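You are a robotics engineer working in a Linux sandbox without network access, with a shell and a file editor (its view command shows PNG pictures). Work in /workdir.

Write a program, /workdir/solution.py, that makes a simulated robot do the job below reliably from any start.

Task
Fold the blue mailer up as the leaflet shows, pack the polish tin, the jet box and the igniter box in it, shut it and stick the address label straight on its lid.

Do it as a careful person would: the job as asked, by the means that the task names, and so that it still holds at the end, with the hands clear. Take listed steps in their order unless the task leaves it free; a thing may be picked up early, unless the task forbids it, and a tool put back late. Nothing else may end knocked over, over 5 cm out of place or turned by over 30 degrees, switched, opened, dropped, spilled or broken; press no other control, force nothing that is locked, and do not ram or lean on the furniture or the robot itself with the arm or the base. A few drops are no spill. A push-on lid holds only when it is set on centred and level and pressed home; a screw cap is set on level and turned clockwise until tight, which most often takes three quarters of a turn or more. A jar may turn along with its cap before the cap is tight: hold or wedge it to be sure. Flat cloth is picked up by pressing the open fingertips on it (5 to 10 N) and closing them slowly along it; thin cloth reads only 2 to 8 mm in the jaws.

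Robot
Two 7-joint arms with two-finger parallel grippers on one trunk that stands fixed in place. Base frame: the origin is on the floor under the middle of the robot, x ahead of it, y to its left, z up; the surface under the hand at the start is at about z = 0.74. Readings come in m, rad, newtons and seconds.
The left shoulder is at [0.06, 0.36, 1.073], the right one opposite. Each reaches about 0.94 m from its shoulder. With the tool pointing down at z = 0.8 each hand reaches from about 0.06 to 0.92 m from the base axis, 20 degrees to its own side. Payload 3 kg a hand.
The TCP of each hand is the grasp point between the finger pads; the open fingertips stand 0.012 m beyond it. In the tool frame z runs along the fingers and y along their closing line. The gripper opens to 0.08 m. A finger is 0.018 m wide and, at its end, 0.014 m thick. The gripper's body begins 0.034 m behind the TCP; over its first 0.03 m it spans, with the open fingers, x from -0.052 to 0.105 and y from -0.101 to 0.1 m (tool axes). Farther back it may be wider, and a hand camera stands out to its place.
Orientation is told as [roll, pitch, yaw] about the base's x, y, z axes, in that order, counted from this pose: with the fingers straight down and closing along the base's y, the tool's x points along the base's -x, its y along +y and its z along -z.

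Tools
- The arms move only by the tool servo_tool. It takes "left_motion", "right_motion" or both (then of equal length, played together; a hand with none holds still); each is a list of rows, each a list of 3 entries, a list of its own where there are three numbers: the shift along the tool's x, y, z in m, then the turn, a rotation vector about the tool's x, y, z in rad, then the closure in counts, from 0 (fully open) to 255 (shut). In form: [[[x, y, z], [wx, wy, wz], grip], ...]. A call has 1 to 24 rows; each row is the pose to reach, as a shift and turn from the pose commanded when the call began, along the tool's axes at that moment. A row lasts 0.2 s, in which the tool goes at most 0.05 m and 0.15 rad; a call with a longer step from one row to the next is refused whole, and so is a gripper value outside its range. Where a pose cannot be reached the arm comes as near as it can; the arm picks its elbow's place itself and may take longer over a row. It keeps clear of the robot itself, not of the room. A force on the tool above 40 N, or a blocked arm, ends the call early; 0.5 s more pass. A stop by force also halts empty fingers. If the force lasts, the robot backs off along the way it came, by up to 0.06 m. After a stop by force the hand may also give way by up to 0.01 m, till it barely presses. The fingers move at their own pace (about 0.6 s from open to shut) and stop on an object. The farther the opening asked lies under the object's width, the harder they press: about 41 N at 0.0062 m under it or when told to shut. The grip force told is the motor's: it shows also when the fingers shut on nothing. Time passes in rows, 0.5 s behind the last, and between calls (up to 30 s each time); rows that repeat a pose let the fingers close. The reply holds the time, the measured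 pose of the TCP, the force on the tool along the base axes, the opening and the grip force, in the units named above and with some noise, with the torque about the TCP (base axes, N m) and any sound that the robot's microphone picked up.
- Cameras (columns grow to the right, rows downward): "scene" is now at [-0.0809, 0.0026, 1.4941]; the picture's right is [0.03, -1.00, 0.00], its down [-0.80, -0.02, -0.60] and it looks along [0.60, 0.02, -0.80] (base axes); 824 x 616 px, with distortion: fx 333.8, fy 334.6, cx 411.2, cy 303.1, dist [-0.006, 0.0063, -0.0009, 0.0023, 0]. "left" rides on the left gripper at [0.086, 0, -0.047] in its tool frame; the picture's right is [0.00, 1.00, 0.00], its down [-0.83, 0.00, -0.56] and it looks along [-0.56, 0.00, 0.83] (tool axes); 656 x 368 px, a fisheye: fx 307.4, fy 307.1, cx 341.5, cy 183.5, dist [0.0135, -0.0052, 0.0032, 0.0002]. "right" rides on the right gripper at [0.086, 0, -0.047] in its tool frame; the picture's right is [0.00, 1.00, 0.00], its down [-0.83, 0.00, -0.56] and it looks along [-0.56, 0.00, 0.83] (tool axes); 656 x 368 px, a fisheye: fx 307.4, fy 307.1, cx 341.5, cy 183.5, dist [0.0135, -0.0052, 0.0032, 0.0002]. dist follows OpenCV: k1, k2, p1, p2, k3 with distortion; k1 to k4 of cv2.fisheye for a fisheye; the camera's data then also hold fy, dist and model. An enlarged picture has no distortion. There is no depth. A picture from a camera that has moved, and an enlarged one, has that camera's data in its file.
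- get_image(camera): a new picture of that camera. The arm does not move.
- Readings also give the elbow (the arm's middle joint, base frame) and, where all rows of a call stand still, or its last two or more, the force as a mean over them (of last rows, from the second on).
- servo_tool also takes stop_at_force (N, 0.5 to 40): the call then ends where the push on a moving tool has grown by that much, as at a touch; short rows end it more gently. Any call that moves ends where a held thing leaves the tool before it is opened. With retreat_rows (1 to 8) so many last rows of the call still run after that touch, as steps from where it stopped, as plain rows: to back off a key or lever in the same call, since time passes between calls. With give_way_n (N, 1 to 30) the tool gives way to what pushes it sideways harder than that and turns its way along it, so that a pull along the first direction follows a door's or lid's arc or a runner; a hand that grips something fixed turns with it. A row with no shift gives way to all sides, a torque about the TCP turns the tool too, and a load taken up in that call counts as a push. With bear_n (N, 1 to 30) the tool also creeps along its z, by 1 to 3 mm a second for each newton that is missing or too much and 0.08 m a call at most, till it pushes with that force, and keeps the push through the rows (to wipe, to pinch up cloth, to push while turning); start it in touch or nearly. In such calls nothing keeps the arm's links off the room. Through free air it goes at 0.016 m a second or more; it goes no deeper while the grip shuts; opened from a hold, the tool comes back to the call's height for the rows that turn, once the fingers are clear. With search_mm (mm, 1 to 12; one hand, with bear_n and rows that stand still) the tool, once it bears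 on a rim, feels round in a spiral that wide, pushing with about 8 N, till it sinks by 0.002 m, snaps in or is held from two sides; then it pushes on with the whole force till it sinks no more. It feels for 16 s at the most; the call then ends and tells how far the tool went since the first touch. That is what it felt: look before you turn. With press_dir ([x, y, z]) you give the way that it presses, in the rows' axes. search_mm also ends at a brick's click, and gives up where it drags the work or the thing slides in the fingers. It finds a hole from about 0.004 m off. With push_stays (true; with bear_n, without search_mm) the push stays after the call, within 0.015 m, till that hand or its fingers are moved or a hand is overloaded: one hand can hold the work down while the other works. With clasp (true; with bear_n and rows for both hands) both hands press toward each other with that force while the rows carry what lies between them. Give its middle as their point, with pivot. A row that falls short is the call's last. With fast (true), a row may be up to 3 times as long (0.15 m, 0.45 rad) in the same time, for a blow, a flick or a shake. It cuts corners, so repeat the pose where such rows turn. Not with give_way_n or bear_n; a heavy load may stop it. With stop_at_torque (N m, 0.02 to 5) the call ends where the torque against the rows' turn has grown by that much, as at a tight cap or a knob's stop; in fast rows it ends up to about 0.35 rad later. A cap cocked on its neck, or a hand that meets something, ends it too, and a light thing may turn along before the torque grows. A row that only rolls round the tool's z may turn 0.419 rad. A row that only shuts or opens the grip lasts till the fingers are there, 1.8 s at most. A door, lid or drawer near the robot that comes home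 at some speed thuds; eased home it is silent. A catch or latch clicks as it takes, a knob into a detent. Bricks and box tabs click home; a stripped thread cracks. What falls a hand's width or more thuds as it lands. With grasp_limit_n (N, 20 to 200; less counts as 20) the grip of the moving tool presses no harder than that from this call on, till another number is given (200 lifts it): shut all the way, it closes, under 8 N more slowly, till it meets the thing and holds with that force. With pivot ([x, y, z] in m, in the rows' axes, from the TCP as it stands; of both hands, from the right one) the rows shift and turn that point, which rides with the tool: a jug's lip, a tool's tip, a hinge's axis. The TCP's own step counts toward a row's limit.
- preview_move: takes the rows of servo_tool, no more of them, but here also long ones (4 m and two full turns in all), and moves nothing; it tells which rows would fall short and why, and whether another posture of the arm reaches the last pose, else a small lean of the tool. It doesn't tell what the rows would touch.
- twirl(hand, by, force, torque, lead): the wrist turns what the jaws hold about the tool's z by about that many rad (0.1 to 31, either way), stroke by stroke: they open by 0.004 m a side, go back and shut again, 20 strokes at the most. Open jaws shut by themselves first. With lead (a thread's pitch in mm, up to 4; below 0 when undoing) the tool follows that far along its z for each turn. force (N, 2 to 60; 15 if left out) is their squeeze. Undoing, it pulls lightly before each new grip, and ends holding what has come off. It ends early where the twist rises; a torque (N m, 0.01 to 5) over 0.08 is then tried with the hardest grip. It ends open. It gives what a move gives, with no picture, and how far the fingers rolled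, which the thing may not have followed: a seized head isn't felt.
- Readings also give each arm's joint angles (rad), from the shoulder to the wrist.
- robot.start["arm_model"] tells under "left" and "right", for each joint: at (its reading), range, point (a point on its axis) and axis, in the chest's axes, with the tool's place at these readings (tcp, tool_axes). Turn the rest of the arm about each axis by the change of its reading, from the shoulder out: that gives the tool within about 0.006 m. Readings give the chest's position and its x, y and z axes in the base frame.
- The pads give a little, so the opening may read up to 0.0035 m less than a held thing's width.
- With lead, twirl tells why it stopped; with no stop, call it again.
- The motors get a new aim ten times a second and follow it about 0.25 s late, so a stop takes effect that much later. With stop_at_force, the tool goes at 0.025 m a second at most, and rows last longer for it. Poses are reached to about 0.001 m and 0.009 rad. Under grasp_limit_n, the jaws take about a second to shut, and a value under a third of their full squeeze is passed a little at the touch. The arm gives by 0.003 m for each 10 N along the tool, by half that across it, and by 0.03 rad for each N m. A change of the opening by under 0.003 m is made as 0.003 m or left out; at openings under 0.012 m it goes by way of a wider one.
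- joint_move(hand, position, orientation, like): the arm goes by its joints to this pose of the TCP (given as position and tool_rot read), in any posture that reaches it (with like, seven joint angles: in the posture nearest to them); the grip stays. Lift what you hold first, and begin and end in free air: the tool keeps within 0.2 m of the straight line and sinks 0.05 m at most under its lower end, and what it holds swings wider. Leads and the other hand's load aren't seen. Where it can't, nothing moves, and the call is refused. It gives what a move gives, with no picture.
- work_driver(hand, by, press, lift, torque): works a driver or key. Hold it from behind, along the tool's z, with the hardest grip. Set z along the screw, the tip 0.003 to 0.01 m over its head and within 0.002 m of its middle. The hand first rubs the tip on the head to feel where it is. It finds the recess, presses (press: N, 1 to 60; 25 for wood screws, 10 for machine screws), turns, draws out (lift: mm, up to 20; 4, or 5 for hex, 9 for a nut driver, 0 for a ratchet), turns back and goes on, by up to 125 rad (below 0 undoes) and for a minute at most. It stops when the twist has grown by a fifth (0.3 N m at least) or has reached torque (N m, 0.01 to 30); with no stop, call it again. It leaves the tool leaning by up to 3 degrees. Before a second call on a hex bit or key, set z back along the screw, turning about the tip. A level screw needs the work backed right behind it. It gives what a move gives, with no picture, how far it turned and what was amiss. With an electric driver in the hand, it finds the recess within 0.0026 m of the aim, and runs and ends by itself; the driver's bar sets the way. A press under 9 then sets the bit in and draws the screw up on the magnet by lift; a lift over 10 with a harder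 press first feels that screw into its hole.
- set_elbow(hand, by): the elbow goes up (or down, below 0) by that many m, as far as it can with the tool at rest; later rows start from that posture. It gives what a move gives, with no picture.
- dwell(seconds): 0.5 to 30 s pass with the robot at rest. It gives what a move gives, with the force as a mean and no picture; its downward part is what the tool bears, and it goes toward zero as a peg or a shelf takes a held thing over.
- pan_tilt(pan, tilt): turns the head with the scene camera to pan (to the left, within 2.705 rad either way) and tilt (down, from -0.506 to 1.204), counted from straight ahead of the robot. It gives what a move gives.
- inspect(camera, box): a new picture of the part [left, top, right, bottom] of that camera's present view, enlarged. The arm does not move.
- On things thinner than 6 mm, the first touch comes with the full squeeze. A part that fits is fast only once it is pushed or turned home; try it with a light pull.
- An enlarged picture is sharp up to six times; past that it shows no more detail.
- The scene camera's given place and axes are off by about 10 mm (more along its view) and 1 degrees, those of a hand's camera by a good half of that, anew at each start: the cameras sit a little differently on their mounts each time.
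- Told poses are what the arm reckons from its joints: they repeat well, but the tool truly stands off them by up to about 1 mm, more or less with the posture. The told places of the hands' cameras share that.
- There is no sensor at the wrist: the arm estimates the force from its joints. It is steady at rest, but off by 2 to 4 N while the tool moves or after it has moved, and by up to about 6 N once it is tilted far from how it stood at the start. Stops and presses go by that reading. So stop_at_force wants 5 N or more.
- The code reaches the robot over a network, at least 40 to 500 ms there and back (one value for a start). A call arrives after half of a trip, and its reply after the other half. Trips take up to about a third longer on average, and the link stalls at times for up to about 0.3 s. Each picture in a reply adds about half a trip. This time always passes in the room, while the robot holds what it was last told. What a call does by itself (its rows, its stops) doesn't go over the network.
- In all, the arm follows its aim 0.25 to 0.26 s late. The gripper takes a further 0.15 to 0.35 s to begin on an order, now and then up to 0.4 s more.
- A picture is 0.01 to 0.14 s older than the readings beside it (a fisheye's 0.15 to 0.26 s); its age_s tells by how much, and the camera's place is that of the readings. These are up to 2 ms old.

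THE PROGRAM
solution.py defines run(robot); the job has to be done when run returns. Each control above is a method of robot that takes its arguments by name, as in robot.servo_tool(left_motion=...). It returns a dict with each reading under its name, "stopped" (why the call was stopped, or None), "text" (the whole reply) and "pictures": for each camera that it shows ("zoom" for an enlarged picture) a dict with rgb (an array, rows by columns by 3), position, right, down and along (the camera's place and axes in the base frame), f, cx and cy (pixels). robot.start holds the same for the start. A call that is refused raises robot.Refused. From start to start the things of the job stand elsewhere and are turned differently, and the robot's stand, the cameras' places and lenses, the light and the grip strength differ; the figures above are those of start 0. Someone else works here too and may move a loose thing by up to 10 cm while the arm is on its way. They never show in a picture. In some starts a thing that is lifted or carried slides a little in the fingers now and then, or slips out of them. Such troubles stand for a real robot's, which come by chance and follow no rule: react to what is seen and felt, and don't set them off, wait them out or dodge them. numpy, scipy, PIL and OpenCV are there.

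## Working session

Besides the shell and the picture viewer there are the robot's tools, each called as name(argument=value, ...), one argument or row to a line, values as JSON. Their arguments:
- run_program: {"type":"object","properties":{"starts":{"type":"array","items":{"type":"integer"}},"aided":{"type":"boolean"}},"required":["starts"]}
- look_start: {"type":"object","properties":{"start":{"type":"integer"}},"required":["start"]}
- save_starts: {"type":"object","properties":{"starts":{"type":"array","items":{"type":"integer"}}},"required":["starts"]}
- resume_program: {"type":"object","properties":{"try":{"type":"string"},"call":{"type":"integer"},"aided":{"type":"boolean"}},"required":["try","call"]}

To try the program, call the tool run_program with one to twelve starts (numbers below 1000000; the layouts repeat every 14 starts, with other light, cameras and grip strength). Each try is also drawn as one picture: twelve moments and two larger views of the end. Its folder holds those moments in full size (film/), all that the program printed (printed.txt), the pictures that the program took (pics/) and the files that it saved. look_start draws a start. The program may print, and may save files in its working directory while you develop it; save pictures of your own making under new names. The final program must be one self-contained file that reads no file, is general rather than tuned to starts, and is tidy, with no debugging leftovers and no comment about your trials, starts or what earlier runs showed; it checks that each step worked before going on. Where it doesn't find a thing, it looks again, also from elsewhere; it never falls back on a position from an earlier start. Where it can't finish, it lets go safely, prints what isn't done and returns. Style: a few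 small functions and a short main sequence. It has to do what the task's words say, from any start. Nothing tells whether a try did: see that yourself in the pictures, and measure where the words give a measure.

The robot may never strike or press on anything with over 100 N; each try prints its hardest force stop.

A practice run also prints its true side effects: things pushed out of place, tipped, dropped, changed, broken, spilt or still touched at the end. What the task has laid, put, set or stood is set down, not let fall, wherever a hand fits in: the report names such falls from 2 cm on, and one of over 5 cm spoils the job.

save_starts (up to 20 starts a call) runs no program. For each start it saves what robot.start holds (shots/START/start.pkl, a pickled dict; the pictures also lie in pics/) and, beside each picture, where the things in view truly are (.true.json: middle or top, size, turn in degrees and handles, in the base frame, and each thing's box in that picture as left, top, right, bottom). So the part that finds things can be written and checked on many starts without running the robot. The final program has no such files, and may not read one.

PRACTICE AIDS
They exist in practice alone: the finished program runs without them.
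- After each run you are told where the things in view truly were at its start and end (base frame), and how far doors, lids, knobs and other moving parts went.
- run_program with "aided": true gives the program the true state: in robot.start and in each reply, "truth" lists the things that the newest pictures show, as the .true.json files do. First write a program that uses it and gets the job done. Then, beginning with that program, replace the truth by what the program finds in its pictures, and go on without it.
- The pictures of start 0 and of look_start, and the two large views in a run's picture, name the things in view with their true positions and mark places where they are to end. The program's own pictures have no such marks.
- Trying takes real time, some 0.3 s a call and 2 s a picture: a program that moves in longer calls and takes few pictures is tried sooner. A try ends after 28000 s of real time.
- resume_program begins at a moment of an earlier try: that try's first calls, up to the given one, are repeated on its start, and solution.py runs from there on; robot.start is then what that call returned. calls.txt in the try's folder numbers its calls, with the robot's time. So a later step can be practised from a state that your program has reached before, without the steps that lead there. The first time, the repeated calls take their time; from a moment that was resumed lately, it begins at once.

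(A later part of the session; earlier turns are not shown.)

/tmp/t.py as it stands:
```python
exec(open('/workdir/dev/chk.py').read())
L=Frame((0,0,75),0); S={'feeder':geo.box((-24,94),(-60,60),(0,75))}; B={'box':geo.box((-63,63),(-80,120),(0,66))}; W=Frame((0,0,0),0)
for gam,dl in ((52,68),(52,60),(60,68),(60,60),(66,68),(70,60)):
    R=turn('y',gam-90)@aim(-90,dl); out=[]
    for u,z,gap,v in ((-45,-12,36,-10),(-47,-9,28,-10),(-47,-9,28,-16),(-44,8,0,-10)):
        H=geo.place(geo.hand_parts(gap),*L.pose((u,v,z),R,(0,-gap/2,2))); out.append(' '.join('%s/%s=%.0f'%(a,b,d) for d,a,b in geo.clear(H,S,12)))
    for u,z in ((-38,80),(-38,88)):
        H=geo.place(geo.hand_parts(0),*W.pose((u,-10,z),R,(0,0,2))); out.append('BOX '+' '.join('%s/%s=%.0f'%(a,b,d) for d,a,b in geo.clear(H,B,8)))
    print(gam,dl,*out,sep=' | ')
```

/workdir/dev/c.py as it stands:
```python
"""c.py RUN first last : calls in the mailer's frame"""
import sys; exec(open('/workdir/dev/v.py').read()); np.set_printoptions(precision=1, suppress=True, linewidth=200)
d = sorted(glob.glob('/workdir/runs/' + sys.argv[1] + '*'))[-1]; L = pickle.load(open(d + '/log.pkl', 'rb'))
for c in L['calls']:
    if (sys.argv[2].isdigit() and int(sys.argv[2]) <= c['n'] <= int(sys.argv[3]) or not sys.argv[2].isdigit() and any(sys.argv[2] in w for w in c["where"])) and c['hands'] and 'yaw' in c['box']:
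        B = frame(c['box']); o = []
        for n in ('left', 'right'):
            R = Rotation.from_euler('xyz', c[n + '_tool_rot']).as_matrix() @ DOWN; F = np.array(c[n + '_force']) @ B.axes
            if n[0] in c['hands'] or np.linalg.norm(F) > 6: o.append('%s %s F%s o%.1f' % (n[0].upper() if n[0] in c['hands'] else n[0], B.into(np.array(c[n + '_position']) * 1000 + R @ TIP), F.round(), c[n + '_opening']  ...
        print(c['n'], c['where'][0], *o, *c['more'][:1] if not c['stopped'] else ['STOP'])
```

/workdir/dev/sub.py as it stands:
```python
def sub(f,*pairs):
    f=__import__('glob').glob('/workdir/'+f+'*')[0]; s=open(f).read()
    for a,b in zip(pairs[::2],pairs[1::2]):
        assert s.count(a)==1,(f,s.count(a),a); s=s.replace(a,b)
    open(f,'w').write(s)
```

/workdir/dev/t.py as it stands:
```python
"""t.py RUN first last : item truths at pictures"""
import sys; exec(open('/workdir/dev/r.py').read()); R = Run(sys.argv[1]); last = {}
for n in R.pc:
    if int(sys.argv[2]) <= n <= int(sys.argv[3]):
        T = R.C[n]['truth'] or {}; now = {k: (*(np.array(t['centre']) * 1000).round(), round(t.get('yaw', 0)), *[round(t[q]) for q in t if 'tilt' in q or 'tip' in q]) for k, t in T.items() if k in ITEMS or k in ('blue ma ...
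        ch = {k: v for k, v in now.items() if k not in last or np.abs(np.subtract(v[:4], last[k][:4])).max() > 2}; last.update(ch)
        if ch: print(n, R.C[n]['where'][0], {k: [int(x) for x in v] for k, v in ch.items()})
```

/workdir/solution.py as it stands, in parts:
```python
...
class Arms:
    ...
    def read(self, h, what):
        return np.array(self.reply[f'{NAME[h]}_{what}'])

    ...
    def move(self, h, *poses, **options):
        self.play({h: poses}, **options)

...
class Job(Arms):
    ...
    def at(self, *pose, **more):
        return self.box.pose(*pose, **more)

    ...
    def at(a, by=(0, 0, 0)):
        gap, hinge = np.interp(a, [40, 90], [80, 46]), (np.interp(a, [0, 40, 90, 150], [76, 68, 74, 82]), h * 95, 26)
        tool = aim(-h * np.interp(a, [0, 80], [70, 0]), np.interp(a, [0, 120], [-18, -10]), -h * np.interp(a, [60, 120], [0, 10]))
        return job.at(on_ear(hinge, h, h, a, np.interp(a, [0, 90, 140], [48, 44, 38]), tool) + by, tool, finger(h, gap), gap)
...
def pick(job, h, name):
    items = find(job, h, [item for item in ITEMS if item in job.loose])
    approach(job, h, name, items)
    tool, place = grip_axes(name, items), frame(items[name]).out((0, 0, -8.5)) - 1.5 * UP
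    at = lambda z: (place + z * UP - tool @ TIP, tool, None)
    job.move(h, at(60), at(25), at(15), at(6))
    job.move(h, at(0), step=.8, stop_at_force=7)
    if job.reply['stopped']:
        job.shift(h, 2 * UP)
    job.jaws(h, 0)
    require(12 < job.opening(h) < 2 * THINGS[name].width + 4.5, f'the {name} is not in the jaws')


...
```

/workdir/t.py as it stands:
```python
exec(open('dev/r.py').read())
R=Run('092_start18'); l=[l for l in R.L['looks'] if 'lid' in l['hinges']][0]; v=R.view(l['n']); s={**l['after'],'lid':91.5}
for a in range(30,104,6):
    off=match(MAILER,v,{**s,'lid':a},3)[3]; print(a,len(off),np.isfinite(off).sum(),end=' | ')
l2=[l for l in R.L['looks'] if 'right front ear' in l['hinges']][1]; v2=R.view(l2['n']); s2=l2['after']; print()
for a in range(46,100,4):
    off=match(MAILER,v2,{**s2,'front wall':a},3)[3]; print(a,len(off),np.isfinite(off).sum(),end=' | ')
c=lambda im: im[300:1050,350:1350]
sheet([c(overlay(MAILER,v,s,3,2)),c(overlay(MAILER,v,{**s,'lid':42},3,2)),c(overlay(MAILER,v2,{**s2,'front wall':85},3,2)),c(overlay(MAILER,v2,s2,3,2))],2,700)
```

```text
truly, at the end (base frame, m): blue mailer middle [0.492, -0.019, 0.741], turned -88.0 degrees; polish tin middle [0.489, 0.022, 0.751], turned -145.0 degrees; blue mailer inside top [0.496, -0.019, 0.743], turned -88.0 degrees; jet box middle [0.496, -0.062, 0.751], turned -178.0 degrees; igniter box middle [0.491, -0.025, 0.751], turned 2.0 degrees; address label middle [0.495, -0.039, 0.804], turned -88.0 degrees; label feeder middle [0.643, -0.449, 0.777], turned -126.0 degrees; spares board middle [0.576, 0.266, 0.744], turned -96.0 degrees; blue mailer right wall top middle [0.496, -0.114, 0.805], turned to 89.2 degrees (shut 90.0, open 0.0); blue mailer right front ear middle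 [0.461, -0.115, 0.772], turned to 89.5 degrees (shut 90.0, open 0.0); blue mailer right outer wall middle [0.496, -0.117, 0.773], turned to 89.6 degrees (shut 90.0, open 0.0); blue mailer right inner wall middle [0.496, -0.11, 0.774], turned to 90.2 degrees (shut 90.0, open 0.0); blue mailer left wall top middle [0.488, 0.076, 0.805], turned to 89.0 degrees (shut 90.0, open 0.0); blue mailer right lid wing middle [0.496, -0.1, 0.779], turned to 103.1 degrees (shut 90.0, open 0.0); blue mailer left outer wall middle [0.488, 0.08, 0.773], turned to 89.6 degrees (shut 90.0, open 0.0); blue mailer left front ear middle [0.454, 0.075, 0.772], turned to 89.5 degrees (shut 90.0, open 0.0)
truly, parts that move: blue mailer right outer wall turns from 90 (shut) to 0 (open) degrees: 0 at the start, 0 to 90.4 on the way, 89.6 at the end; blue mailer back wall turns from 90 (shut) to 0 (open) degrees: -0 at the start, -0 to 91.2 on the way, 90.7 at the end; blue mailer front wall turns from 90 (shut) to 0 (open) degrees: 0 at the start, 0 to 149.4 on the way, 89.4 at the end; blue mailer right back ear turns from 90 (shut) to 0 (open) degrees: 0 at the start, 0 to 171.9 on the way, 89.6 at the end; blue mailer right wall top turns from 90 (shut) to 0 (open) degrees: 0 at the start, -1 to 98.2 on the way, 89.2 at the end; blue mailer right front ear turns from 90 (shut) to 0 (open) degrees: -0 at the start, -31.1 to 169.3 on the way, 89.5 at the end; blue mailer left inner wall turns from 90 (shut) to 0 (open) degrees: 0 at the start, 0 to 109.1 on the way, 90.3 at the end; blue mailer right inner wall turns from 90 (shut) to 0 (open) degrees: 0 at the start, 0 to 106.1 on the way, 90.2 at the end

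 #0@0 (515 -117 -2)  #1@18   FW32; #2@37 (498 -55 1)  FW51 BW27; #3@63   BW63; #4@77   BW44 RBE94; #5@92   BW45 LBE92;
 #6@107   LFE-12 RFE-12 FW86; #7@121   FW86 LFE92; #8@136   FW85 RFE93; #9@150   BW90; #10@181 (490 0 2) ;   BW90; #11@218 (492 -18 2) ;  ;
 #12@255  ; #13@279  ; #14@302 #15@303  ; #16@320  ; #17@347 label [ 103. -413.   76.] -38.1 err [-0.9  1.3  0.9] 0.4  ; label [  1. -20.  67.] -0.6 err [-1.   0.5  2.5] -0.5The mailer is folded, packed, shut and labelled.

start 72: the program ran to its end; ended at 736 s after 383 calls; force stops 0; side effects: none; picture: runs/135_start72/film.png
truly, at the start (base frame, m): blue mailer middle [0.477, -0.055, 0.741], turned -94.0 degrees; polish tin middle [0.433, 0.24, 0.757], turned 110.0 degrees; blue mailer inside top [0.481, -0.056, 0.743], turned -94.0 degrees; jet box middle [0.423, 0.324, 0.757], turned 46.0 degrees; igniter box middle [0.515, 0.28, 0.757], turned -92.0 degrees; address label middle [0.531, -0.451, 0.815], turned -61.0 degrees; blue mailer right back ear middle [0.56, -0.184, 0.741], turned to 0.0 degrees (shut 90.0, open 0.0); blue mailer back wall middle [0.57, -0.062, 0.741], turned to -0.0 degrees (shut 90.0, open 0.0); blue mailer right outer wall middle [0.468, -0.185, 0.741], turned to 0.0 degrees (shut 90.0, open 0.0); blue mailer right wall top middle [0.466, -0.22, 0.741], turned to 0.0 degrees (shut 90.0, open 0.0); blue mailer right lid wing middle [0.655, -0.178, 0.741], turned to 0.0 degrees (shut 90.0, open 0.0); blue mailer lid middle [0.661, -0.068, 0.741], turned to -0.0 degrees (shut 90.0, open 0.0); blue mailer right inner wall middle [0.464, -0.254, 0.741], turned to 0.0 degrees (shut 90.0, open 0.0); blue mailer right front ear middle [0.377, -0.171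, 0.741], turned to -0.0 degrees (shut 90.0, open 0.0); blue mailer front wall middle [0.385, -0.049, 0.741], turned to 0.0 degrees (shut 90.0, open 0.0); spares board middle [0.523, 0.281, 0.744], turned -88.0 degrees
truly, at the end (base frame, m): blue mailer middle [0.499, 0.002, 0.741], turned -88.0 degrees; polish tin middle [0.496, 0.042, 0.751], turned 141.0 degrees; blue mailer inside top [0.503, 0.002, 0.743], turned -88.0 degrees; jet box middle [0.5, -0.046, 0.751], turned -178.0 degrees; igniter box middle [0.502, -0.004, 0.751], turned 2.0 degrees; address label middle [0.5, -0.018, 0.804], turned -88.0 degrees; label feeder middle [0.562, -0.434, 0.777], turned -61.0 degrees; spares board middle [0.523, 0.281, 0.744], turned -88.0 degrees; blue mailer left wall top middle [0.496, 0.097, 0.805], turned to 89.0 degrees (shut 90.0, open 0.0); blue mailer right wall top middle [0.503, -0.093, 0.805], turned to 88.7 degrees (shut 90.0, open 0.0); blue mailer left outer wall middle [0.495, 0.1, 0.773], turned to 89.6 degrees (shut 90.0, open 0.0); blue mailer left front ear middle [0.461, 0.096, 0.772], turned to 89.5 degrees (shut 90.0, open 0.0); blue mailer right front ear middle [0.468, -0.094, 0.772], turned to 89.5 degrees (shut 90.0, open 0.0); blue mailer right outer wall middle [0.503, -0.097, 0.773], turned to 89.6 degrees (shut 90.0, open 0.0); blue mailer left inner wall middle [0.496, 0.093, 0.774], turned to 90.3 degrees (shut 90.0, open 0.0); blue mailer left lid wing middle [0.497, 0.087, 0.779], turned to 95.7 degrees (shut 90.0, open 0.0)
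truly, parts that move: blue mailer right back ear turns from 90 (shut) to 0 (open) degrees: 0 at the start, -0.3 to 171.5 on the way, 89.6 at the end; blue mailer back wall turns from 90 (shut) to 0 (open) degrees: -0 at the start, -0 to 91.2 on the way, 90.7 at the end; blue mailer right outer wall turns from 90 (shut) to 0 (open) degrees: 0 at the start, 0 to 90.4 on the way, 89.6 at the end; blue mailer right wall top turns from 90 (shut) to 0 (open) degrees: 0 at the start, -1 to 98.2 on the way, 88.7 at the end; blue mailer right lid wing turns from 90 (shut) to 0 (open) degrees: 0 at the start, 0 to 172 on the way, 103.1 at the end; blue mailer lid turns from 90 (shut) to 0 (open) degrees: -0 at the start, -0.7 to 91.5 on the way, 91.5 at the end; blue mailer right inner wall turns from 90 (shut) to 0 (open) degrees: 0 at the start, 0 to 108.4 on the way, 90.6 at the end; blue mailer right front ear turns from 90 (shut) to 0 (open) degrees: -0 at the start, -31.2 to 169.5 on the way, 89.5 at the end

 #0@0 (477 -56 -4)  #1@18   FW32; #2@38 (497 -31 1)  FW51 BW27; #3@64   BW62; #4@79   BW44 RBE90; #5@94   BW44 LBE94;
 #6@109   LFE-12 RFE-12 FW85; #7@123   FW85 LFE93; #8@138   FW85 RFE90; #9@152   BW90; #10@183 (492 -0 2) ;   BW90; #11@219  ;
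 #12@244  ; #13@268  ; #14@291 #15@292  ; #16@309  ; #17@336 label [  13. -453.   77.] 26.7 err [0.1 0.2 1.4] 0.0  ; label [ -2. -19.  68.] -0.5 err [-0.6  0.4  3.9] -0.3The mailer is folded, packed, shut and labelled.

start 73: the program ran to its end; ended at 804 s after 428 calls; force stops 0; side effects: none; picture: runs/135_start73/film.png
truly, at the start (base frame, m): blue mailer middle [0.466, -0.048, 0.741], turned -91.0 degrees; polish tin middle [0.626, 0.303, 0.757], turned -100.0 degrees; blue mailer inside top [0.47, -0.049, 0.743], turned -91.0 degrees; jet box middle [0.435, 0.309, 0.757], turned 17.0 degrees; igniter box middle [0.547, 0.316, 0.757], turned -104.0 degrees; address label middle [0.534, -0.364, 0.815], turned -124.0 degrees; spares board middle [0.555, 0.315, 0.744], turned -100.0 degrees; blue mailer right back ear middle [0.555, -0.173, 0.741], turned to 0.0 degrees (shut 90.0, open 0.0); blue mailer right outer wall middle [0.463, -0.178, 0.741], turned to 0.0 degrees (shut 90.0, open 0.0); blue mailer left inner wall middle [0.469, 0.151, 0.741], turned to 0.0 degrees (shut 90.0, open 0.0); blue mailer back wall middle [0.559, -0.05, 0.741], turned to -0.0 degrees (shut 90.0, open 0.0); blue mailer right wall top middle [0.463, -0.213, 0.741], turned to 0.0 degrees (shut 90.0, open 0.0); blue mailer right inner wall middle [0.462, -0.248, 0.741], turned to 0.0 degrees (shut 90.0, open 0.0); blue mailer left wall top middle [0.469, 0.116, 0.741], turned to 0.0 degrees (shut 90.0, open 0.0); blue mailer right lid wing middle [0.649, -0.162, 0.741], turned to 0.0 degrees (shut 90.0, open 0.0); blue mailer right front ear middle [0.372, -0.169, 0.741], turned to -0.0 degrees (shut 90.0, open 0.0)
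truly, at the end (base frame, m): blue mailer middle [0.492, 0.0, 0.741], turned -87.0 degrees; polish tin middle [0.492, 0.044, 0.751], turned -87.0 degrees; blue mailer inside top [0.496, 0.0, 0.743], turned -87.0 degrees; jet box middle [0.491, -0.046, 0.751], turned 3.0 degrees; igniter box middle [0.493, -0.005, 0.751], turned 3.0 degrees; address label middle [0.493, -0.019, 0.804], turned -88.0 degrees; label feeder middle [0.563, -0.384, 0.777], turned -124.0 degrees; spares board middle [0.555, 0.315, 0.744], turned -100.0 degrees; blue mailer left wall top middle [0.487, 0.095, 0.805], turned to 87.6 degrees (shut 90.0, open 0.0); blue mailer right wall top middle [0.496, -0.095, 0.805], turned to 88.6 degrees (shut 90.0, open 0.0); blue mailer left outer wall middle [0.487, 0.099, 0.773], turned to 89.6 degrees (shut 90.0, open 0.0); blue mailer right front ear middle [0.462, -0.096, 0.772], turned to 89.5 degrees (shut 90.0, open 0.0); blue mailer right outer wall middle [0.496, -0.098, 0.773], turned to 89.6 degrees (shut 90.0, open 0.0); blue mailer left front ear middle [0.453, 0.094, 0.772], turned to 89.5 degrees (shut 90.0, open 0.0); blue mailer left inner wall middle [0.487, 0.092, 0.774], turned to 91.7 degrees (shut 90.0, open 0.0); blue mailer right inner wall middle [0.496, -0.091, 0.774], turned to 90.7 degrees (shut 90.0, open 0.0)
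truly, parts that move: blue mailer right back ear turns from 90 (shut) to 0 (open) degrees: 0 at the start, 0 to 171.8 on the way, 89.5 at the end; blue mailer right outer wall turns from 90 (shut) to 0 (open) degrees: 0 at the start, -0.6 to 90.4 on the way, 89.6 at the end; blue mailer left inner wall turns from 90 (shut) to 0 (open) degrees: 0 at the start, 0 to 110.4 on the way, 91.7 at the end; blue mailer back wall turns from 90 (shut) to 0 (open) degrees: -0 at the start, -0 to 91.2 on the way, 90.7 at the end; blue mailer right wall top turns from 90 (shut) to 0 (open) degrees: 0 at the start, -0.9 to 97.8 on the way, 88.6 at the end; blue mailer right inner wall turns from 90 (shut) to 0 (open) degrees: 0 at the start, 0 to 109.7 on the way, 90.7 at the end; blue mailer left wall top turns from 90 (shut) to 0 (open) degrees: 0 at the start, -0.4 to 88.6 on the way, 87.6 at the end; blue mailer right lid wing turns from 90 (shut) to 0 (open) degrees: 0 at the start, 0 to 172 on the way, 103.1 at the end

 #0@0 (465 -48 -1)  #1@18   FW33; #2@37 (497 -1 1)  FW50 BW26; #3@64   BW61; #4@78   BW43 RBE90; #5@94   BW43 LBE89;
 #6@109   LFE-12 RFE-12 FW85; #7@123   FW86 LFE93; #8@139   FW83 RFE93; #9@154   BW90; #10@189 (487 28 -2) ;   BW90; #11@227 (494 0 2) ;Trouble: the polish tin is not in the jaws
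  ;  ;
 #12@286  ; #13@310  ; #14@333 #15@334  ; #16@351  ; #17@381 label [  20. -366.   76.] -37.4 err [-1.9  0.6  2. ] -0.4  ; label [ -2. -20.  67.] -0.7 err [-1.4 -0.7  4. ] -0.0The mailer is folded, packed, shut and labelled.

start 74: the program ran to its end; ended at 902 s after 459 calls; force stops 0; side effects: none; picture: runs/135_start74/film.png
truly, at the start (base frame, m): blue mailer middle [0.522, 0.085, 0.742], turned -100.0 degrees; polish tin middle [0.49, 0.332, 0.754], turned -135.0 degrees; blue mailer inside top [0.526, 0.084, 0.743], turned -100.0 degrees; jet box middle [0.473, 0.443, 0.757], turned -179.0 degrees; igniter box middle [0.573, 0.413, 0.757], turned -99.0 degrees; address label middle [0.587, -0.232, 0.815], turned -127.0 degrees; blue mailer left front ear middle [0.452, 0.221, 0.741], turned to -0.0 degrees (shut 90.0, open 0.0); blue mailer left inner wall middle [0.555, 0.281, 0.741], turned to 0.0 degrees (shut 90.0, open 0.0); blue mailer left wall top middle [0.55, 0.247, 0.742], turned to -0.0 degrees (shut 90.0, open 0.0); blue mailer left outer wall middle [0.544, 0.213, 0.742], turned to -0.0 degrees (shut 90.0, open 0.0); spares board middle [0.581, 0.412, 0.744], turned -95.0 degrees; blue mailer right front ear middle [0.411, -0.021, 0.741], turned to 0.0 degrees (shut 90.0, open 0.0); blue mailer right wall top middle [0.494, -0.078, 0.742], turned to 0.0 degrees (shut 90.0, open 0.0); blue mailer right outer wall middle [0.5, -0.044, 0.742], turned to 0.0 degrees (shut 90.0, open 0.0); blue mailer right inner wall middle [0.488, -0.112, 0.742], turned to 0.0 degrees (shut 90.0, open 0.0); blue mailer front wall middle [0.43, 0.1, 0.741], turned to 0.0 degrees (shut 90.0, open 0.0)
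truly, at the end (base frame, m): blue mailer middle [0.496, 0.086, 0.741], turned -87.0 degrees; polish tin middle [0.491, 0.126, 0.751], turned -168.0 degrees; blue mailer inside top [0.5, 0.086, 0.743], turned -87.0 degrees; jet box middle [0.495, 0.04, 0.751], turned -177.0 degrees; igniter box middle [0.493, 0.079, 0.751], turned 3.0 degrees; address label middle [0.497, 0.067, 0.804], turned -86.0 degrees; blue mailer left wall top middle [0.491, 0.181, 0.805], turned to 88.4 degrees (shut 90.0, open 0.0); spares board middle [0.58, 0.411, 0.744], turned -95.0 degrees; label feeder middle [0.615, -0.253, 0.777], turned -127.0 degrees; blue mailer left outer wall middle [0.491, 0.184, 0.773], turned to 89.6 degrees (shut 90.0, open 0.0); blue mailer left front ear middle [0.457, 0.179, 0.772], turned to 89.5 degrees (shut 90.0, open 0.0); blue mailer left inner wall middle [0.491, 0.177, 0.774], turned to 91.0 degrees (shut 90.0, open 0.0); blue mailer left lid wing middle [0.492, 0.17, 0.779], turned to 97.9 degrees (shut 90.0, open 0.0); blue mailer lid middle [0.497, 0.086, 0.802], turned to 91.5 degrees (shut 90.0, open 0.0); blue mailer front wall middle [0.434, 0.083, 0.773], turned to 89.4 degrees (shut 90.0, open 0.0); blue mailer tuck flap middle [0.437, 0.083, 0.772], turned to 88.1 degrees (shut 90.0, open 0.0)
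truly, parts that move: blue mailer left front ear turns from 90 (shut) to 0 (open) degrees: -0 at the start, -37.9 to 168.3 on the way, 89.5 at the end; blue mailer left inner wall turns from 90 (shut) to 0 (open) degrees: 0 at the start, 0 to 109.7 on the way, 91 at the end; blue mailer left wall top turns from 90 (shut) to 0 (open) degrees: -0 at the start, -0.4 to 98 on the way, 88.4 at the end; blue mailer left outer wall turns from 90 (shut) to 0 (open) degrees: -0 at the start, -0 to 90.4 on the way, 89.6 at the end; blue mailer right front ear turns from 90 (shut) to 0 (open) degrees: 0 at the start, -37.9 to 168.9 on the way, 89.5 at the end; blue mailer right wall top turns from 90 (shut) to 0 (open) degrees: 0 at the start, -1 to 98 on the way, 87.9 at the end; blue mailer right outer wall turns from 90 (shut) to 0 (open) degrees: 0 at the start, -0.3 to 90.4 on the way, 89.6 at the end; blue mailer right inner wall turns from 90 (shut) to 0 (open) degrees: 0 at the start, 0 to 109.7 on the way, 91.4 at the end

 #0@0 (521 84 -10)  #1@19   FW33; #2@38 (479 57 1)  FW51 BW27; #3@64   BW62; #4@79   BW44 RBE90; #5@94   BW44 LBE91;
 #6@109   LFE-16 RFE-15 FW86; #7@123   FW86 LFE91; #8@139   FW85 RFE91; #9@154   BW90; #10@185   BW91; #11@212 (492 -0 2) ;  ;
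 #12@249  ;Trouble: the jet box is not in the mailer
  ; (469 -80 -0) ;  ; #13@319 (492 0 2) ;  ; #14@354 (493 85 4) ; #15@367  ; #16@385  ; #17@412 label [  74. -322.   76.] -39.4 err [-1.   0.3  0.9] 0.4  ; label [ -1. -18.  67.] 0.9 err [-1.1  0.2  3.2] -0.3The mailer is folded, packed, shut and labelled.

start 75: the program ran to its end; ended at 788 s after 401 calls; force stops 0; side effects: none; picture: runs/135_start75/film.png
truly, at the start (base frame, m): blue mailer middle [0.423, 0.025, 0.741], turned -96.0 degrees; polish tin middle [0.56, 0.352, 0.757], turned -97.0 degrees; blue mailer inside top [0.427, 0.024, 0.743], turned -96.0 degrees; jet box middle [0.377, 0.367, 0.757], turned 27.0 degrees; igniter box middle [0.481, 0.362, 0.757], turned -101.0 degrees; address label middle [0.507, -0.302, 0.815], turned -103.0 degrees; blue mailer right outer wall middle [0.408, -0.105, 0.741], turned to 0.0 degrees (shut 90.0, open 0.0); blue mailer right wall top middle [0.404, -0.139, 0.741], turned to 0.0 degrees (shut 90.0, open 0.0); blue mailer right front ear middle [0.318, -0.087, 0.741], turned to -0.0 degrees (shut 90.0, open 0.0); blue mailer front wall middle [0.331, 0.035, 0.741], turned to 0.0 degrees (shut 90.0, open 0.0); blue mailer right back ear middle [0.5, -0.107, 0.741], turned to 0.0 degrees (shut 90.0, open 0.0); blue mailer back wall middle [0.515, 0.014, 0.741], turned to -0.0 degrees (shut 90.0, open 0.0); blue mailer right inner wall middle [0.4, -0.173, 0.741], turned to 0.0 degrees (shut 90.0, open 0.0); spares board middle [0.489, 0.361, 0.744], turned -97.0 degrees; blue mailer left outer wall middle [0.437, 0.154, 0.741], turned to 0.0 degrees (shut 90.0, open 0.0); blue mailer right lid wing middle [0.595, -0.106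, 0.741], turned to 0.0 degrees (shut 90.0, open 0.0)
truly, at the end (base frame, m): blue mailer middle [0.491, 0.001, 0.741], turned -88.0 degrees; polish tin middle [0.488, 0.042, 0.751], turned -66.0 degrees; blue mailer inside top [0.495, 0.002, 0.743], turned -88.0 degrees; jet box middle [0.49, -0.045, 0.751], turned 1.0 degrees; igniter box middle [0.488, -0.004, 0.751], turned 1.0 degrees; address label middle [0.495, -0.02, 0.804], turned -90.0 degrees; label feeder middle [0.542, -0.31, 0.777], turned -103.0 degrees; spares board middle [0.489, 0.361, 0.744], turned -97.0 degrees; blue mailer left wall top middle [0.488, 0.097, 0.805], turned to 90.0 degrees (shut 90.0, open 0.0); blue mailer right wall top middle [0.494, -0.094, 0.805], turned to 89.2 degrees (shut 90.0, open 0.0); blue mailer left outer wall middle [0.488, 0.1, 0.773], turned to 89.6 degrees (shut 90.0, open 0.0); blue mailer left front ear middle [0.454, 0.096, 0.772], turned to 89.5 degrees (shut 90.0, open 0.0); blue mailer right outer wall middle [0.494, -0.097, 0.773], turned to 89.6 degrees (shut 90.0, open 0.0); blue mailer right front ear middle [0.46, -0.095, 0.772], turned to 89.5 degrees (shut 90.0, open 0.0); blue mailer left inner wall middle [0.488, 0.093, 0.774], turned to 89.4 degrees (shut 90.0, open 0.0); blue mailer left lid wing middle [0.489, 0.086, 0.779], turned to 95.7 degrees (shut 90.0, open 0.0)
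truly, parts that move: blue mailer right outer wall turns from 90 (shut) to 0 (open) degrees: 0 at the start, 0 to 90.4 on the way, 89.6 at the end; blue mailer right wall top turns from 90 (shut) to 0 (open) degrees: 0 at the start, -1 to 99.1 on the way, 89.2 at the end; blue mailer right front ear turns from 90 (shut) to 0 (open) degrees: -0 at the start, -35.6 to 169.8 on the way, 89.5 at the end; blue mailer front wall turns from 90 (shut) to 0 (open) degrees: 0 at the start, 0 to 150.6 on the way, 89.4 at the end; blue mailer right back ear turns from 90 (shut) to 0 (open) degrees: 0 at the start, -0.3 to 171.5 on the way, 89.6 at the end; blue mailer back wall turns from 90 (shut) to 0 (open) degrees: -0 at the start, -0 to 91.2 on the way, 90.7 at the end; blue mailer right inner wall turns from 90 (shut) to 0 (open) degrees: 0 at the start, 0 to 109.3 on the way, 90.2 at the end; blue mailer left outer wall turns from 90 (shut) to 0 (open) degrees: 0 at the start, -0.1 to 90.3 on the way, 89.6 at the end

 #0@0 (423 25 -6)  #1@19   FW33; #2@38 (475 46 -5)  FW48 BW27; #3@64   BW62; #4@78   BW44 RBE88; #5@93   BW44 LBE94;
 #6@108   LFE-14 RFE-14 FW86; #7@122   FW87 LFE92; #8@138   FW84 RFE90; #9@153   BW89; #10@187 (475 12 -5) ;   BW90; #11@225 (492 1 2) ;  ;
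 #12@262  ; #13@286  ; #14@309 #15@310  ; #16@327  ; #17@354 label [   3. -303.   77.] -15.1 err [0.1 0.6 2.5] 0.2  ; label [  1. -21.  68.] -1.7 err [-1.2  0.4  4.4] 0.0The mailer is folded, packed, shut and labelled.

start 76: the program ran to its end; ended at 889 s after 410 calls; force stops 0; side effects: none; picture: runs/135_start76/film.png
truly, at the start (base frame, m): blue mailer middle [0.565, 0.017, 0.741], turned -89.0 degrees; polish tin middle [0.521, 0.289, 0.748], turned -174.0 degrees; blue mailer inside top [0.569, 0.017, 0.743], turned -89.0 degrees; jet box middle [0.571, 0.414, 0.757], turned 56.0 degrees; igniter box middle [0.651, 0.38, 0.757], turned -105.0 degrees; address label middle [0.644, -0.388, 0.815], turned -70.0 degrees; blue mailer left inner wall middle [0.563, 0.216, 0.741], turned to 0.0 degrees (shut 90.0, open 0.0); blue mailer right outer wall middle [0.567, -0.113, 0.741], turned to 0.0 degrees (shut 90.0, open 0.0); blue mailer right wall top middle [0.567, -0.148, 0.741], turned to 0.0 degrees (shut 90.0, open 0.0); blue mailer right inner wall middle [0.568, -0.183, 0.741], turned to 0.0 degrees (shut 90.0, open 0.0); blue mailer right back ear middle [0.659, -0.105, 0.741], turned to 0.0 degrees (shut 90.0, open 0.0); spares board middle [0.659, 0.378, 0.744], turned -101.0 degrees; blue mailer left wall top middle [0.563, 0.181, 0.741], turned to 0.0 degrees (shut 90.0, open 0.0); blue mailer right front ear middle [0.475, -0.107, 0.741], turned to -0.0 degrees (shut 90.0, open 0.0); blue mailer left front ear middle [0.472, 0.138, 0.741], turned to -0.0 degrees (shut 90.0, open 0.0); blue mailer back wall middle [0.659, 0.018, 0.741], turned to -0.0 degrees (shut 90.0, open 0.0)
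truly, at the end (base frame, m): blue mailer middle [0.5, -0.001, 0.741], turned -90.0 degrees; polish tin middle [0.498, 0.041, 0.751], turned -144.0 degrees; blue mailer inside top [0.504, -0.001, 0.743], turned -90.0 degrees; jet box middle [0.5, -0.046, 0.751], turned -179.0 degrees; igniter box middle [0.5, -0.006, 0.751], turned 0.0 degrees; address label middle [0.502, -0.021, 0.804], turned -90.0 degrees; label feeder middle [0.677, -0.376, 0.777], turned -70.0 degrees; spares board middle [0.659, 0.378, 0.744], turned -100.0 degrees; blue mailer right wall top middle [0.5, -0.096, 0.805], turned to 89.1 degrees (shut 90.0, open 0.0); blue mailer left wall top middle [0.499, 0.094, 0.805], turned to 88.8 degrees (shut 90.0, open 0.0); blue mailer right outer wall middle [0.5, -0.099, 0.773], turned to 89.6 degrees (shut 90.0, open 0.0); blue mailer right front ear middle [0.466, -0.096, 0.772], turned to 89.5 degrees (shut 90.0, open 0.0); blue mailer left outer wall middle [0.499, 0.098, 0.773], turned to 89.6 degrees (shut 90.0, open 0.0); blue mailer left front ear middle [0.465, 0.094, 0.772], turned to 89.5 degrees (shut 90.0, open 0.0); blue mailer right inner wall middle [0.5, -0.092, 0.774], turned to 90.2 degrees (shut 90.0, open 0.0); blue mailer left inner wall middle [0.499, 0.091, 0.774], turned to 90.6 degrees (shut 90.0, open 0.0)
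truly, parts that move: blue mailer left inner wall turns from 90 (shut) to 0 (open) degrees: 0 at the start, 0 to 110.1 on the way, 90.6 at the end; blue mailer right outer wall turns from 90 (shut) to 0 (open) degrees: 0 at the start, 0 to 90.4 on the way, 89.6 at the end; blue mailer right wall top turns from 90 (shut) to 0 (open) degrees: 0 at the start, -0.9 to 98.4 on the way, 89.1 at the end; blue mailer right inner wall turns from 90 (shut) to 0 (open) degrees: 0 at the start, 0 to 108.2 on the way, 90.2 at the end; blue mailer right back ear turns from 90 (shut) to 0 (open) degrees: 0 at the start, 0 to 171.2 on the way, 89.6 at the end; blue mailer left wall top turns from 90 (shut) to 0 (open) degrees: 0 at the start, -0.4 to 98.4 on the way, 88.8 at the end; blue mailer right front ear turns from 90 (shut) to 0 (open) degrees: -0 at the start, -32.6 to 169.3 on the way, 89.5 at the end; blue mailer left front ear turns from 90 (shut) to 0 (open) degrees: -0 at the start, -32.6 to 168.7 on the way, 89.5 at the end

 #0@0 (565 17 1)  #1@18   FW33; #2@37 (514 -1 1)  FW51 BW27; #3@63   BW63; #4@77   BW45 RBE92; #5@92   BW44 LBE93;
 #6@107   LFE-14 RFE-14 FW86; #7@121   FW86 LFE92; #8@137   FW84 RFE92; #9@152   BW89; #10@187   BW90; #11@213 (499 -0 1) ;  ;
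 #12@250  ; #13@274  STOP 282 ['pick:937', 'pack:963'] row 7 (left hand): the force on th
Trouble: the igniter box is not in the jaws
  ;  ; #14@318 #15@319  ; #16@336  ; #17@363 label [ 139. -388.   77.] 19.2 err [-0.3  0.9  1.5] -0.2  ; label [  1. -20.  67.] -0.8 err [-0.7  0.   3.1] -0.5The mailer is folded, packed, shut and labelled.

start 77: the program ran to its end; ended at 826 s after 397 calls; force stops 0; side effects: none; picture: runs/135_start77/film.png
truly, at the start (base frame, m): blue mailer middle [0.442, 0.02, 0.741], turned -90.0 degrees; polish tin middle [0.58, 0.407, 0.757], turned -80.0 degrees; blue mailer inside top [0.446, 0.02, 0.743], turned -90.0 degrees; jet box middle [0.391, 0.414, 0.757], turned 53.0 degrees; igniter box middle [0.501, 0.394, 0.757], turned -84.0 degrees; address label middle [0.51, -0.362, 0.815], turned -75.0 degrees; spares board middle [0.509, 0.395, 0.744], turned -80.0 degrees; blue mailer right lid wing middle [0.627, -0.09, 0.741], turned to 0.0 degrees (shut 90.0, open 0.0); blue mailer right back ear middle [0.534, -0.102, 0.741], turned to 0.0 degrees (shut 90.0, open 0.0); blue mailer lid middle [0.626, 0.02, 0.741], turned to -0.0 degrees (shut 90.0, open 0.0); blue mailer tuck flap middle [0.714, 0.02, 0.741], turned to -0.0 degrees (shut 90.0, open 0.0); blue mailer back wall middle [0.535, 0.02, 0.741], turned to -0.0 degrees (shut 90.0, open 0.0); blue mailer left inner wall middle [0.442, 0.219, 0.741], turned to 0.0 degrees (shut 90.0, open 0.0); mailer leaflet middle [0.919, -0.013, 0.873], turned -94.0 degrees; blue mailer right outer wall middle [0.442, -0.11, 0.741], turned to 0.0 degrees (shut 90.0, open 0.0); blue mailer left wall top middle [0.442, 0.185, 0.741], turned to 0.0 degrees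 (shut 90.0, open 0.0)
truly, at the end (base frame, m): blue mailer middle [0.496, 0.0, 0.741], turned -88.0 degrees; polish tin middle [0.492, 0.043, 0.751], turned -48.0 degrees; blue mailer inside top [0.5, 0.0, 0.743], turned -88.0 degrees; jet box middle [0.493, -0.046, 0.751], turned -179.0 degrees; igniter box middle [0.497, -0.004, 0.751], turned 1.0 degrees; address label middle [0.498, -0.02, 0.804], turned -88.0 degrees; label feeder middle [0.544, -0.353, 0.777], turned -75.0 degrees; spares board middle [0.509, 0.395, 0.744], turned -80.0 degrees; blue mailer left wall top middle [0.493, 0.095, 0.805], turned to 89.2 degrees (shut 90.0, open 0.0); blue mailer right wall top middle [0.498, -0.095, 0.805], turned to 87.6 degrees (shut 90.0, open 0.0); blue mailer left outer wall middle [0.493, 0.099, 0.773], turned to 89.6 degrees (shut 90.0, open 0.0); blue mailer right front ear middle [0.464, -0.096, 0.772], turned to 89.5 degrees (shut 90.0, open 0.0); blue mailer right outer wall middle [0.498, -0.098, 0.773], turned to 89.6 degrees (shut 90.0, open 0.0); blue mailer left front ear middle [0.459, 0.094, 0.772], turned to 89.5 degrees (shut 90.0, open 0.0); blue mailer left inner wall middle [0.493, 0.091, 0.774], turned to 90.1 degrees (shut 90.0, open 0.0); blue mailer right inner wall middle [0.498, -0.091, 0.774], turned to 91.7 degrees (shut 90.0, open 0.0)
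truly, parts that move: blue mailer right lid wing turns from 90 (shut) to 0 (open) degrees: 0 at the start, 0 to 172 on the way, 103.1 at the end; blue mailer right back ear turns from 90 (shut) to 0 (open) degrees: 0 at the start, 0 to 171.6 on the way, 89.6 at the end; blue mailer lid turns from 90 (shut) to 0 (open) degrees: -0 at the start, -0.4 to 91.5 on the way, 91.5 at the end; blue mailer tuck flap turns from 90 (shut) to 0 (open) degrees: -0 at the start, -1 to 108.7 on the way, 88.1 at the end; blue mailer back wall turns from 90 (shut) to 0 (open) degrees: -0 at the start, -0 to 91.2 on the way, 90.7 at the end; blue mailer left inner wall turns from 90 (shut) to 0 (open) degrees: 0 at the start, 0 to 108.8 on the way, 90.1 at the end; blue mailer right outer wall turns from 90 (shut) to 0 (open) degrees: 0 at the start, -0.1 to 90.4 on the way, 89.6 at the end; blue mailer left wall top turns from 90 (shut) to 0 (open) degrees: 0 at the start, -0.4 to 96.5 on the way, 89.2 at the end

 #0@0 (442 20 -0)  #1@18   FW33; #2@37 (495 8 2)  FW50 BW27; #3@64   BW62; #4@78   BW43 RBE91; #5@93   BW44 LBE92;
 #6@108 (501 7 1)  LFE-12 RFE-12 FW86; #7@122   FW86 LFE92; #8@137   FW85 RFE94; #9@151   BW90; #10@182 (483 40 -3) ;   BW90; #11@220 (493 -1 2) ;  ;
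 #12@257  ; #13@282  ; #14@305 #15@306  ; #16@323  ; #17@350 label [   3. -362.   77.] 13.5 err [-0.5 -0.1  1.4] -0.0  ; label [  1. -20.  67.] 0.3 err [ 0.1 -0.2  2.9] -0.2The mailer is folded, packed, shut and labelled.
```

```bash
cd /workdir; echo 73; python3 dev/c.py 135_start73 238 275 | grep -v "park\|let_go"; python3 dev/t.py 135_start73 227 286; echo 74; python3 dev/c.py 135_start74 250 319 | grep "pick\|put_in\|approach\|slide"; python3 dev/t.py 135_start74 249 320; echo 76; python3 dev/c.py 135_start76 275 306 | grep -v "park\|let_go"; python3 dev/t.py 135_start76 274 318; echo 70; python3 dev/c.py 135_start70 242 252
```

```text
73
238 drop_flap:795 L [ 20.4 260.8 269.6] F[ 0.  0. -0.] o49.3
245 approach:921 L [145.5 300.3 110.6] F[ 1.  1. -0.] o65.5
248 pick:936 L [143.9 299.4  21.6] F[-2.  1.  1.] o65.5
249 pick:937 L [143.9 299.6  15.2] F[-2. -1.  0.] o65.5
250 pick:940 L [144.  299.6  15.4] F[-2. -1.  0.] o0.0
267 approach:921 L [116.4 323.1 110.9] F[ 0.  1. -1.] o65.8
270 pick:936 L [113.1 321.5  22.4] F[-0. -1.  0.] o65.8
271 pick:937 L [113.4 321.5  16.2] F[-2. -0. -0.] o65.8
272 pick:940 L [113.5 321.6  16.4] F[-1. -0.  0.] o52.5
273 put_in:949 L [113.  321.4  44.4] F[-1. -1. -0.] o52.5
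274 put_in:950 L [ -4.6 200.5  44.9] F[-3. -1.  0.] o52.5
227 look:468 {'blue mailer': [490, 28, 741, -91, 0], 'polish tin': [626, 303, 757, -100, 0], 'jet box': [435, 309, 757, 17, 0], 'igniter box': [547, 316, 757, -104, 0], 'spares board': [555, 315, 744, -100, 0]}
240 look:468 {'blue mailer': [493, 0, 741, -88, 0]}
259 look_again:476 {'polish tin': [596, 323, 757, -109, 0]}
275 confirm:483 {'polish tin': [482, 200, 786, -87, 0]}
282 pack:966 {'polish tin': [494, 41, 751, -87, 0]}
74
254 approach:921 L [ -2.2 442.5 111.6] F[ 0.  0. -1.] o51.8
257 pick:936 L [ -5.6 440.5  23.1] F[-1. -0.  0.] o51.8
258 pick:937 L [ -5.3 439.8  17.3] F[ 1. -1.  1.] o51.8
259 pick:940 L [ -5.3 439.9  17.3] F[ 1. -1.  1.] o39.2
260 put_in:949 L [ -5.7 439.9  45.1] F[-1.  0. -1.] o39.2
261 put_in:950 L [ -5.1 198.7  45.5] F[ 0.  0. -1.] o39.2
263 put_in:953 L [ 0.8 93.3 87.2] F[-1.  0. -1.] o0.0 STOP
264 put_in:953 L [ -0.2 -45.1  50. ] F[-0.  1.  0.] o0.0
265 put_in:958 L [ -0.6 -45.4  90.1] F[ 0. -0. -1.] o0.0
290 slide:656 L [ 59.2  48.2 207.9] F[-0.  2. -2.] o2.9
291 slide:657 L [ 59.9  48.2 205.9] F[0. 0. 5.] o2.9
300 approach:921 L [ 14.2 222.9 110.5] F[ 0. -1.  1.] o53.3
303 pick:936 L [ 20.1 224.5   9.7] F[ 0.  2. -0.] o53.3
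304 pick:937 L [ 20.5 224.6   4.1] F[ 1.  1. -0.] o53.3
305 pick:940 L [ 20.5 224.6   3.7] F[ 0.  0. -1.] o39.2
306 put_in:949 L [ 20.1 224.6  44.9] F[-1. -1. -2.] o39.2
307 put_in:950 L [ -5.9 200.9  44.5] F[-1.  1. -0.] o39.2
309 put_in:953 L [ -0.8 -44.3  49.5] F[-2.  2.  0.] o39.2
310 put_in:955 L [ -0.2 -44.6  35.5] F[ 0.  0. -0.] o39.2
311 put_in:956 L [ -0.7 -43.9  15.9] F[-1. -0.  1.] o39.2
312 put_in:957 L [ -0.7 -43.9  15.9] F[-1. -0.  2.] o47.2
313 put_in:958 L [ -0.8 -43.3  89.3] F[-0. -2. -1.] o47.2
249 look:468 {'blue mailer': [492, 1, 741, -88, 0], 'polish tin': [490, 40, 751, -169, 0], 'jet box': [472, 441, 757, -178, 0], 'igniter box': [572, 412, 757, -99, 0], 'spares board': [580, 411, 744, -95, 0]}
262 confirm:483 {'jet box': [481, 199, 786, -178, 0]}
267 pack:966 {'jet box': [489, 144, 748, -178, 0]}
296 look:468 {'blue mailer': [468, -79, 741, -90, 0], 'polish tin': [468, -40, 751, -171, 0]}
308 confirm:483 {'jet box': [462, 121, 789, 180, 0]}
315 pack:966 {'jet box': [467, -124, 751, 180, 0]}
76
278 approach:921 L [162.6 378.3 113. ] F[-3.  0. -1.] o44.0
281 pick:936 L [162.7 377.6  26.5] F[-1.  1.  8.] o44.0
282 pick:937 L [163.7 377.   25.8] F[-3.  0. -1.] o44.0 STOP
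283 pick:939 L [164.1 377.4  28.5] F[-1. -0. -3.] o44.0
284 pick:940 L [164.  377.4  28.3] F[-2. -0. -3.] o0.0
299 approach:921 L [113.8 397.4 112.9] F[-2.  0. -2.] o44.2
302 pick:936 L [113.1 396.3  21.2] F[-0. -1. -1.] o44.2
303 pick:937 L [112.8 396.   15.5] F[ 0.  0. -2.] o44.2
304 pick:940 L [112.7 395.9  15.6] F[ 1. -0. -2.] o31.0
305 put_in:949 L [112.8 396.7  44.3] F[-1. -2. -2.] o31.0
306 put_in:950 L [ -4.5 200.6  44.8] F[ 1.  0. -2.] o31.0
274 look:468 {'blue mailer': [498, -1, 741, -89, 0], 'polish tin': [499, 40, 751, -143, 0], 'jet box': [501, -46, 751, -178, 0], 'igniter box': [651, 379, 757, -104, 0], 'spares board': [659, 378, 744, -100, 0]}
293 look_again:476 {'igniter box': [603, 397, 757, -104, 0]}
307 confirm:483 {'igniter box': [491, 200, 787, 1, 0]}
314 pack:966 {'igniter box': [501, -6, 751, 1, 0]}
70
242 pick:936 L [-97.5 355.6  23.6] F[ 0. -1.  1.] o66.3
243 pick:937 L [-97.  355.3  18.1] F[-0.  0.  1.] o66.3
244 pick:940 L [-97.  355.3  18.1] F[-0.  0.  1.] o52.1
245 put_in:949 L [-97.3 355.6  44.7] F[-1. -1.  1.] o52.1
246 put_in:950 L [ -5.1 199.1  44.1] F[1. 1. 0.] o52.1
248 put_in:953 L [ 0.8 38.7 49.5] F[0. 0. 0.] o52.1
249 put_in:955 L [ 0.1 38.1 36.4] F[-1.  2.  0.] o52.1
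250 put_in:956 L [ 0.6 38.2 18.7] F[1. 2. 2.] o52.1 STOP
251 put_in:957 L [ 0.6 38.2 18.7] F[1. 1. 2.] o60.1
252 put_in:958 L [-0.1 38.4 89.6] F[0. 1. 1.] o60.1
```

```bash
cd /workdir && cat > dev/e.py <<'E'
exec(open('dev/sub.py').read())
sub('src/7', """    job.move(h, at(60), at(25), at(15), at(6))
    job.move(h, at(0), step=.8, stop_at_force=7)
""", """    job.move(h, at(60), at(30), at(20))
    job.move(h, at(0), step=.9, stop_at_force=7)
""")
E
python3 dev/e.py; ./build final; python3 dev/un.py; wc solution.py; grep -n -i "#\|start [0-9]\|trial\|debug\|truth\|open(" solution.py | grep -v -- "-----"; cp -r src src_ctx15b
```

```text
unused run
 1179  7771 57031 solution.py
321:# half length, half width, about how high the top is over the table, and the least score of a true sighting
325:# an item's place across the mailer, the roll of the hand that puts it there, and a colour that it shows from any side
328:# The room (u from, u to, v from, v to) that the mailer and the hands need while it is open, half folded, packed and shut.
```

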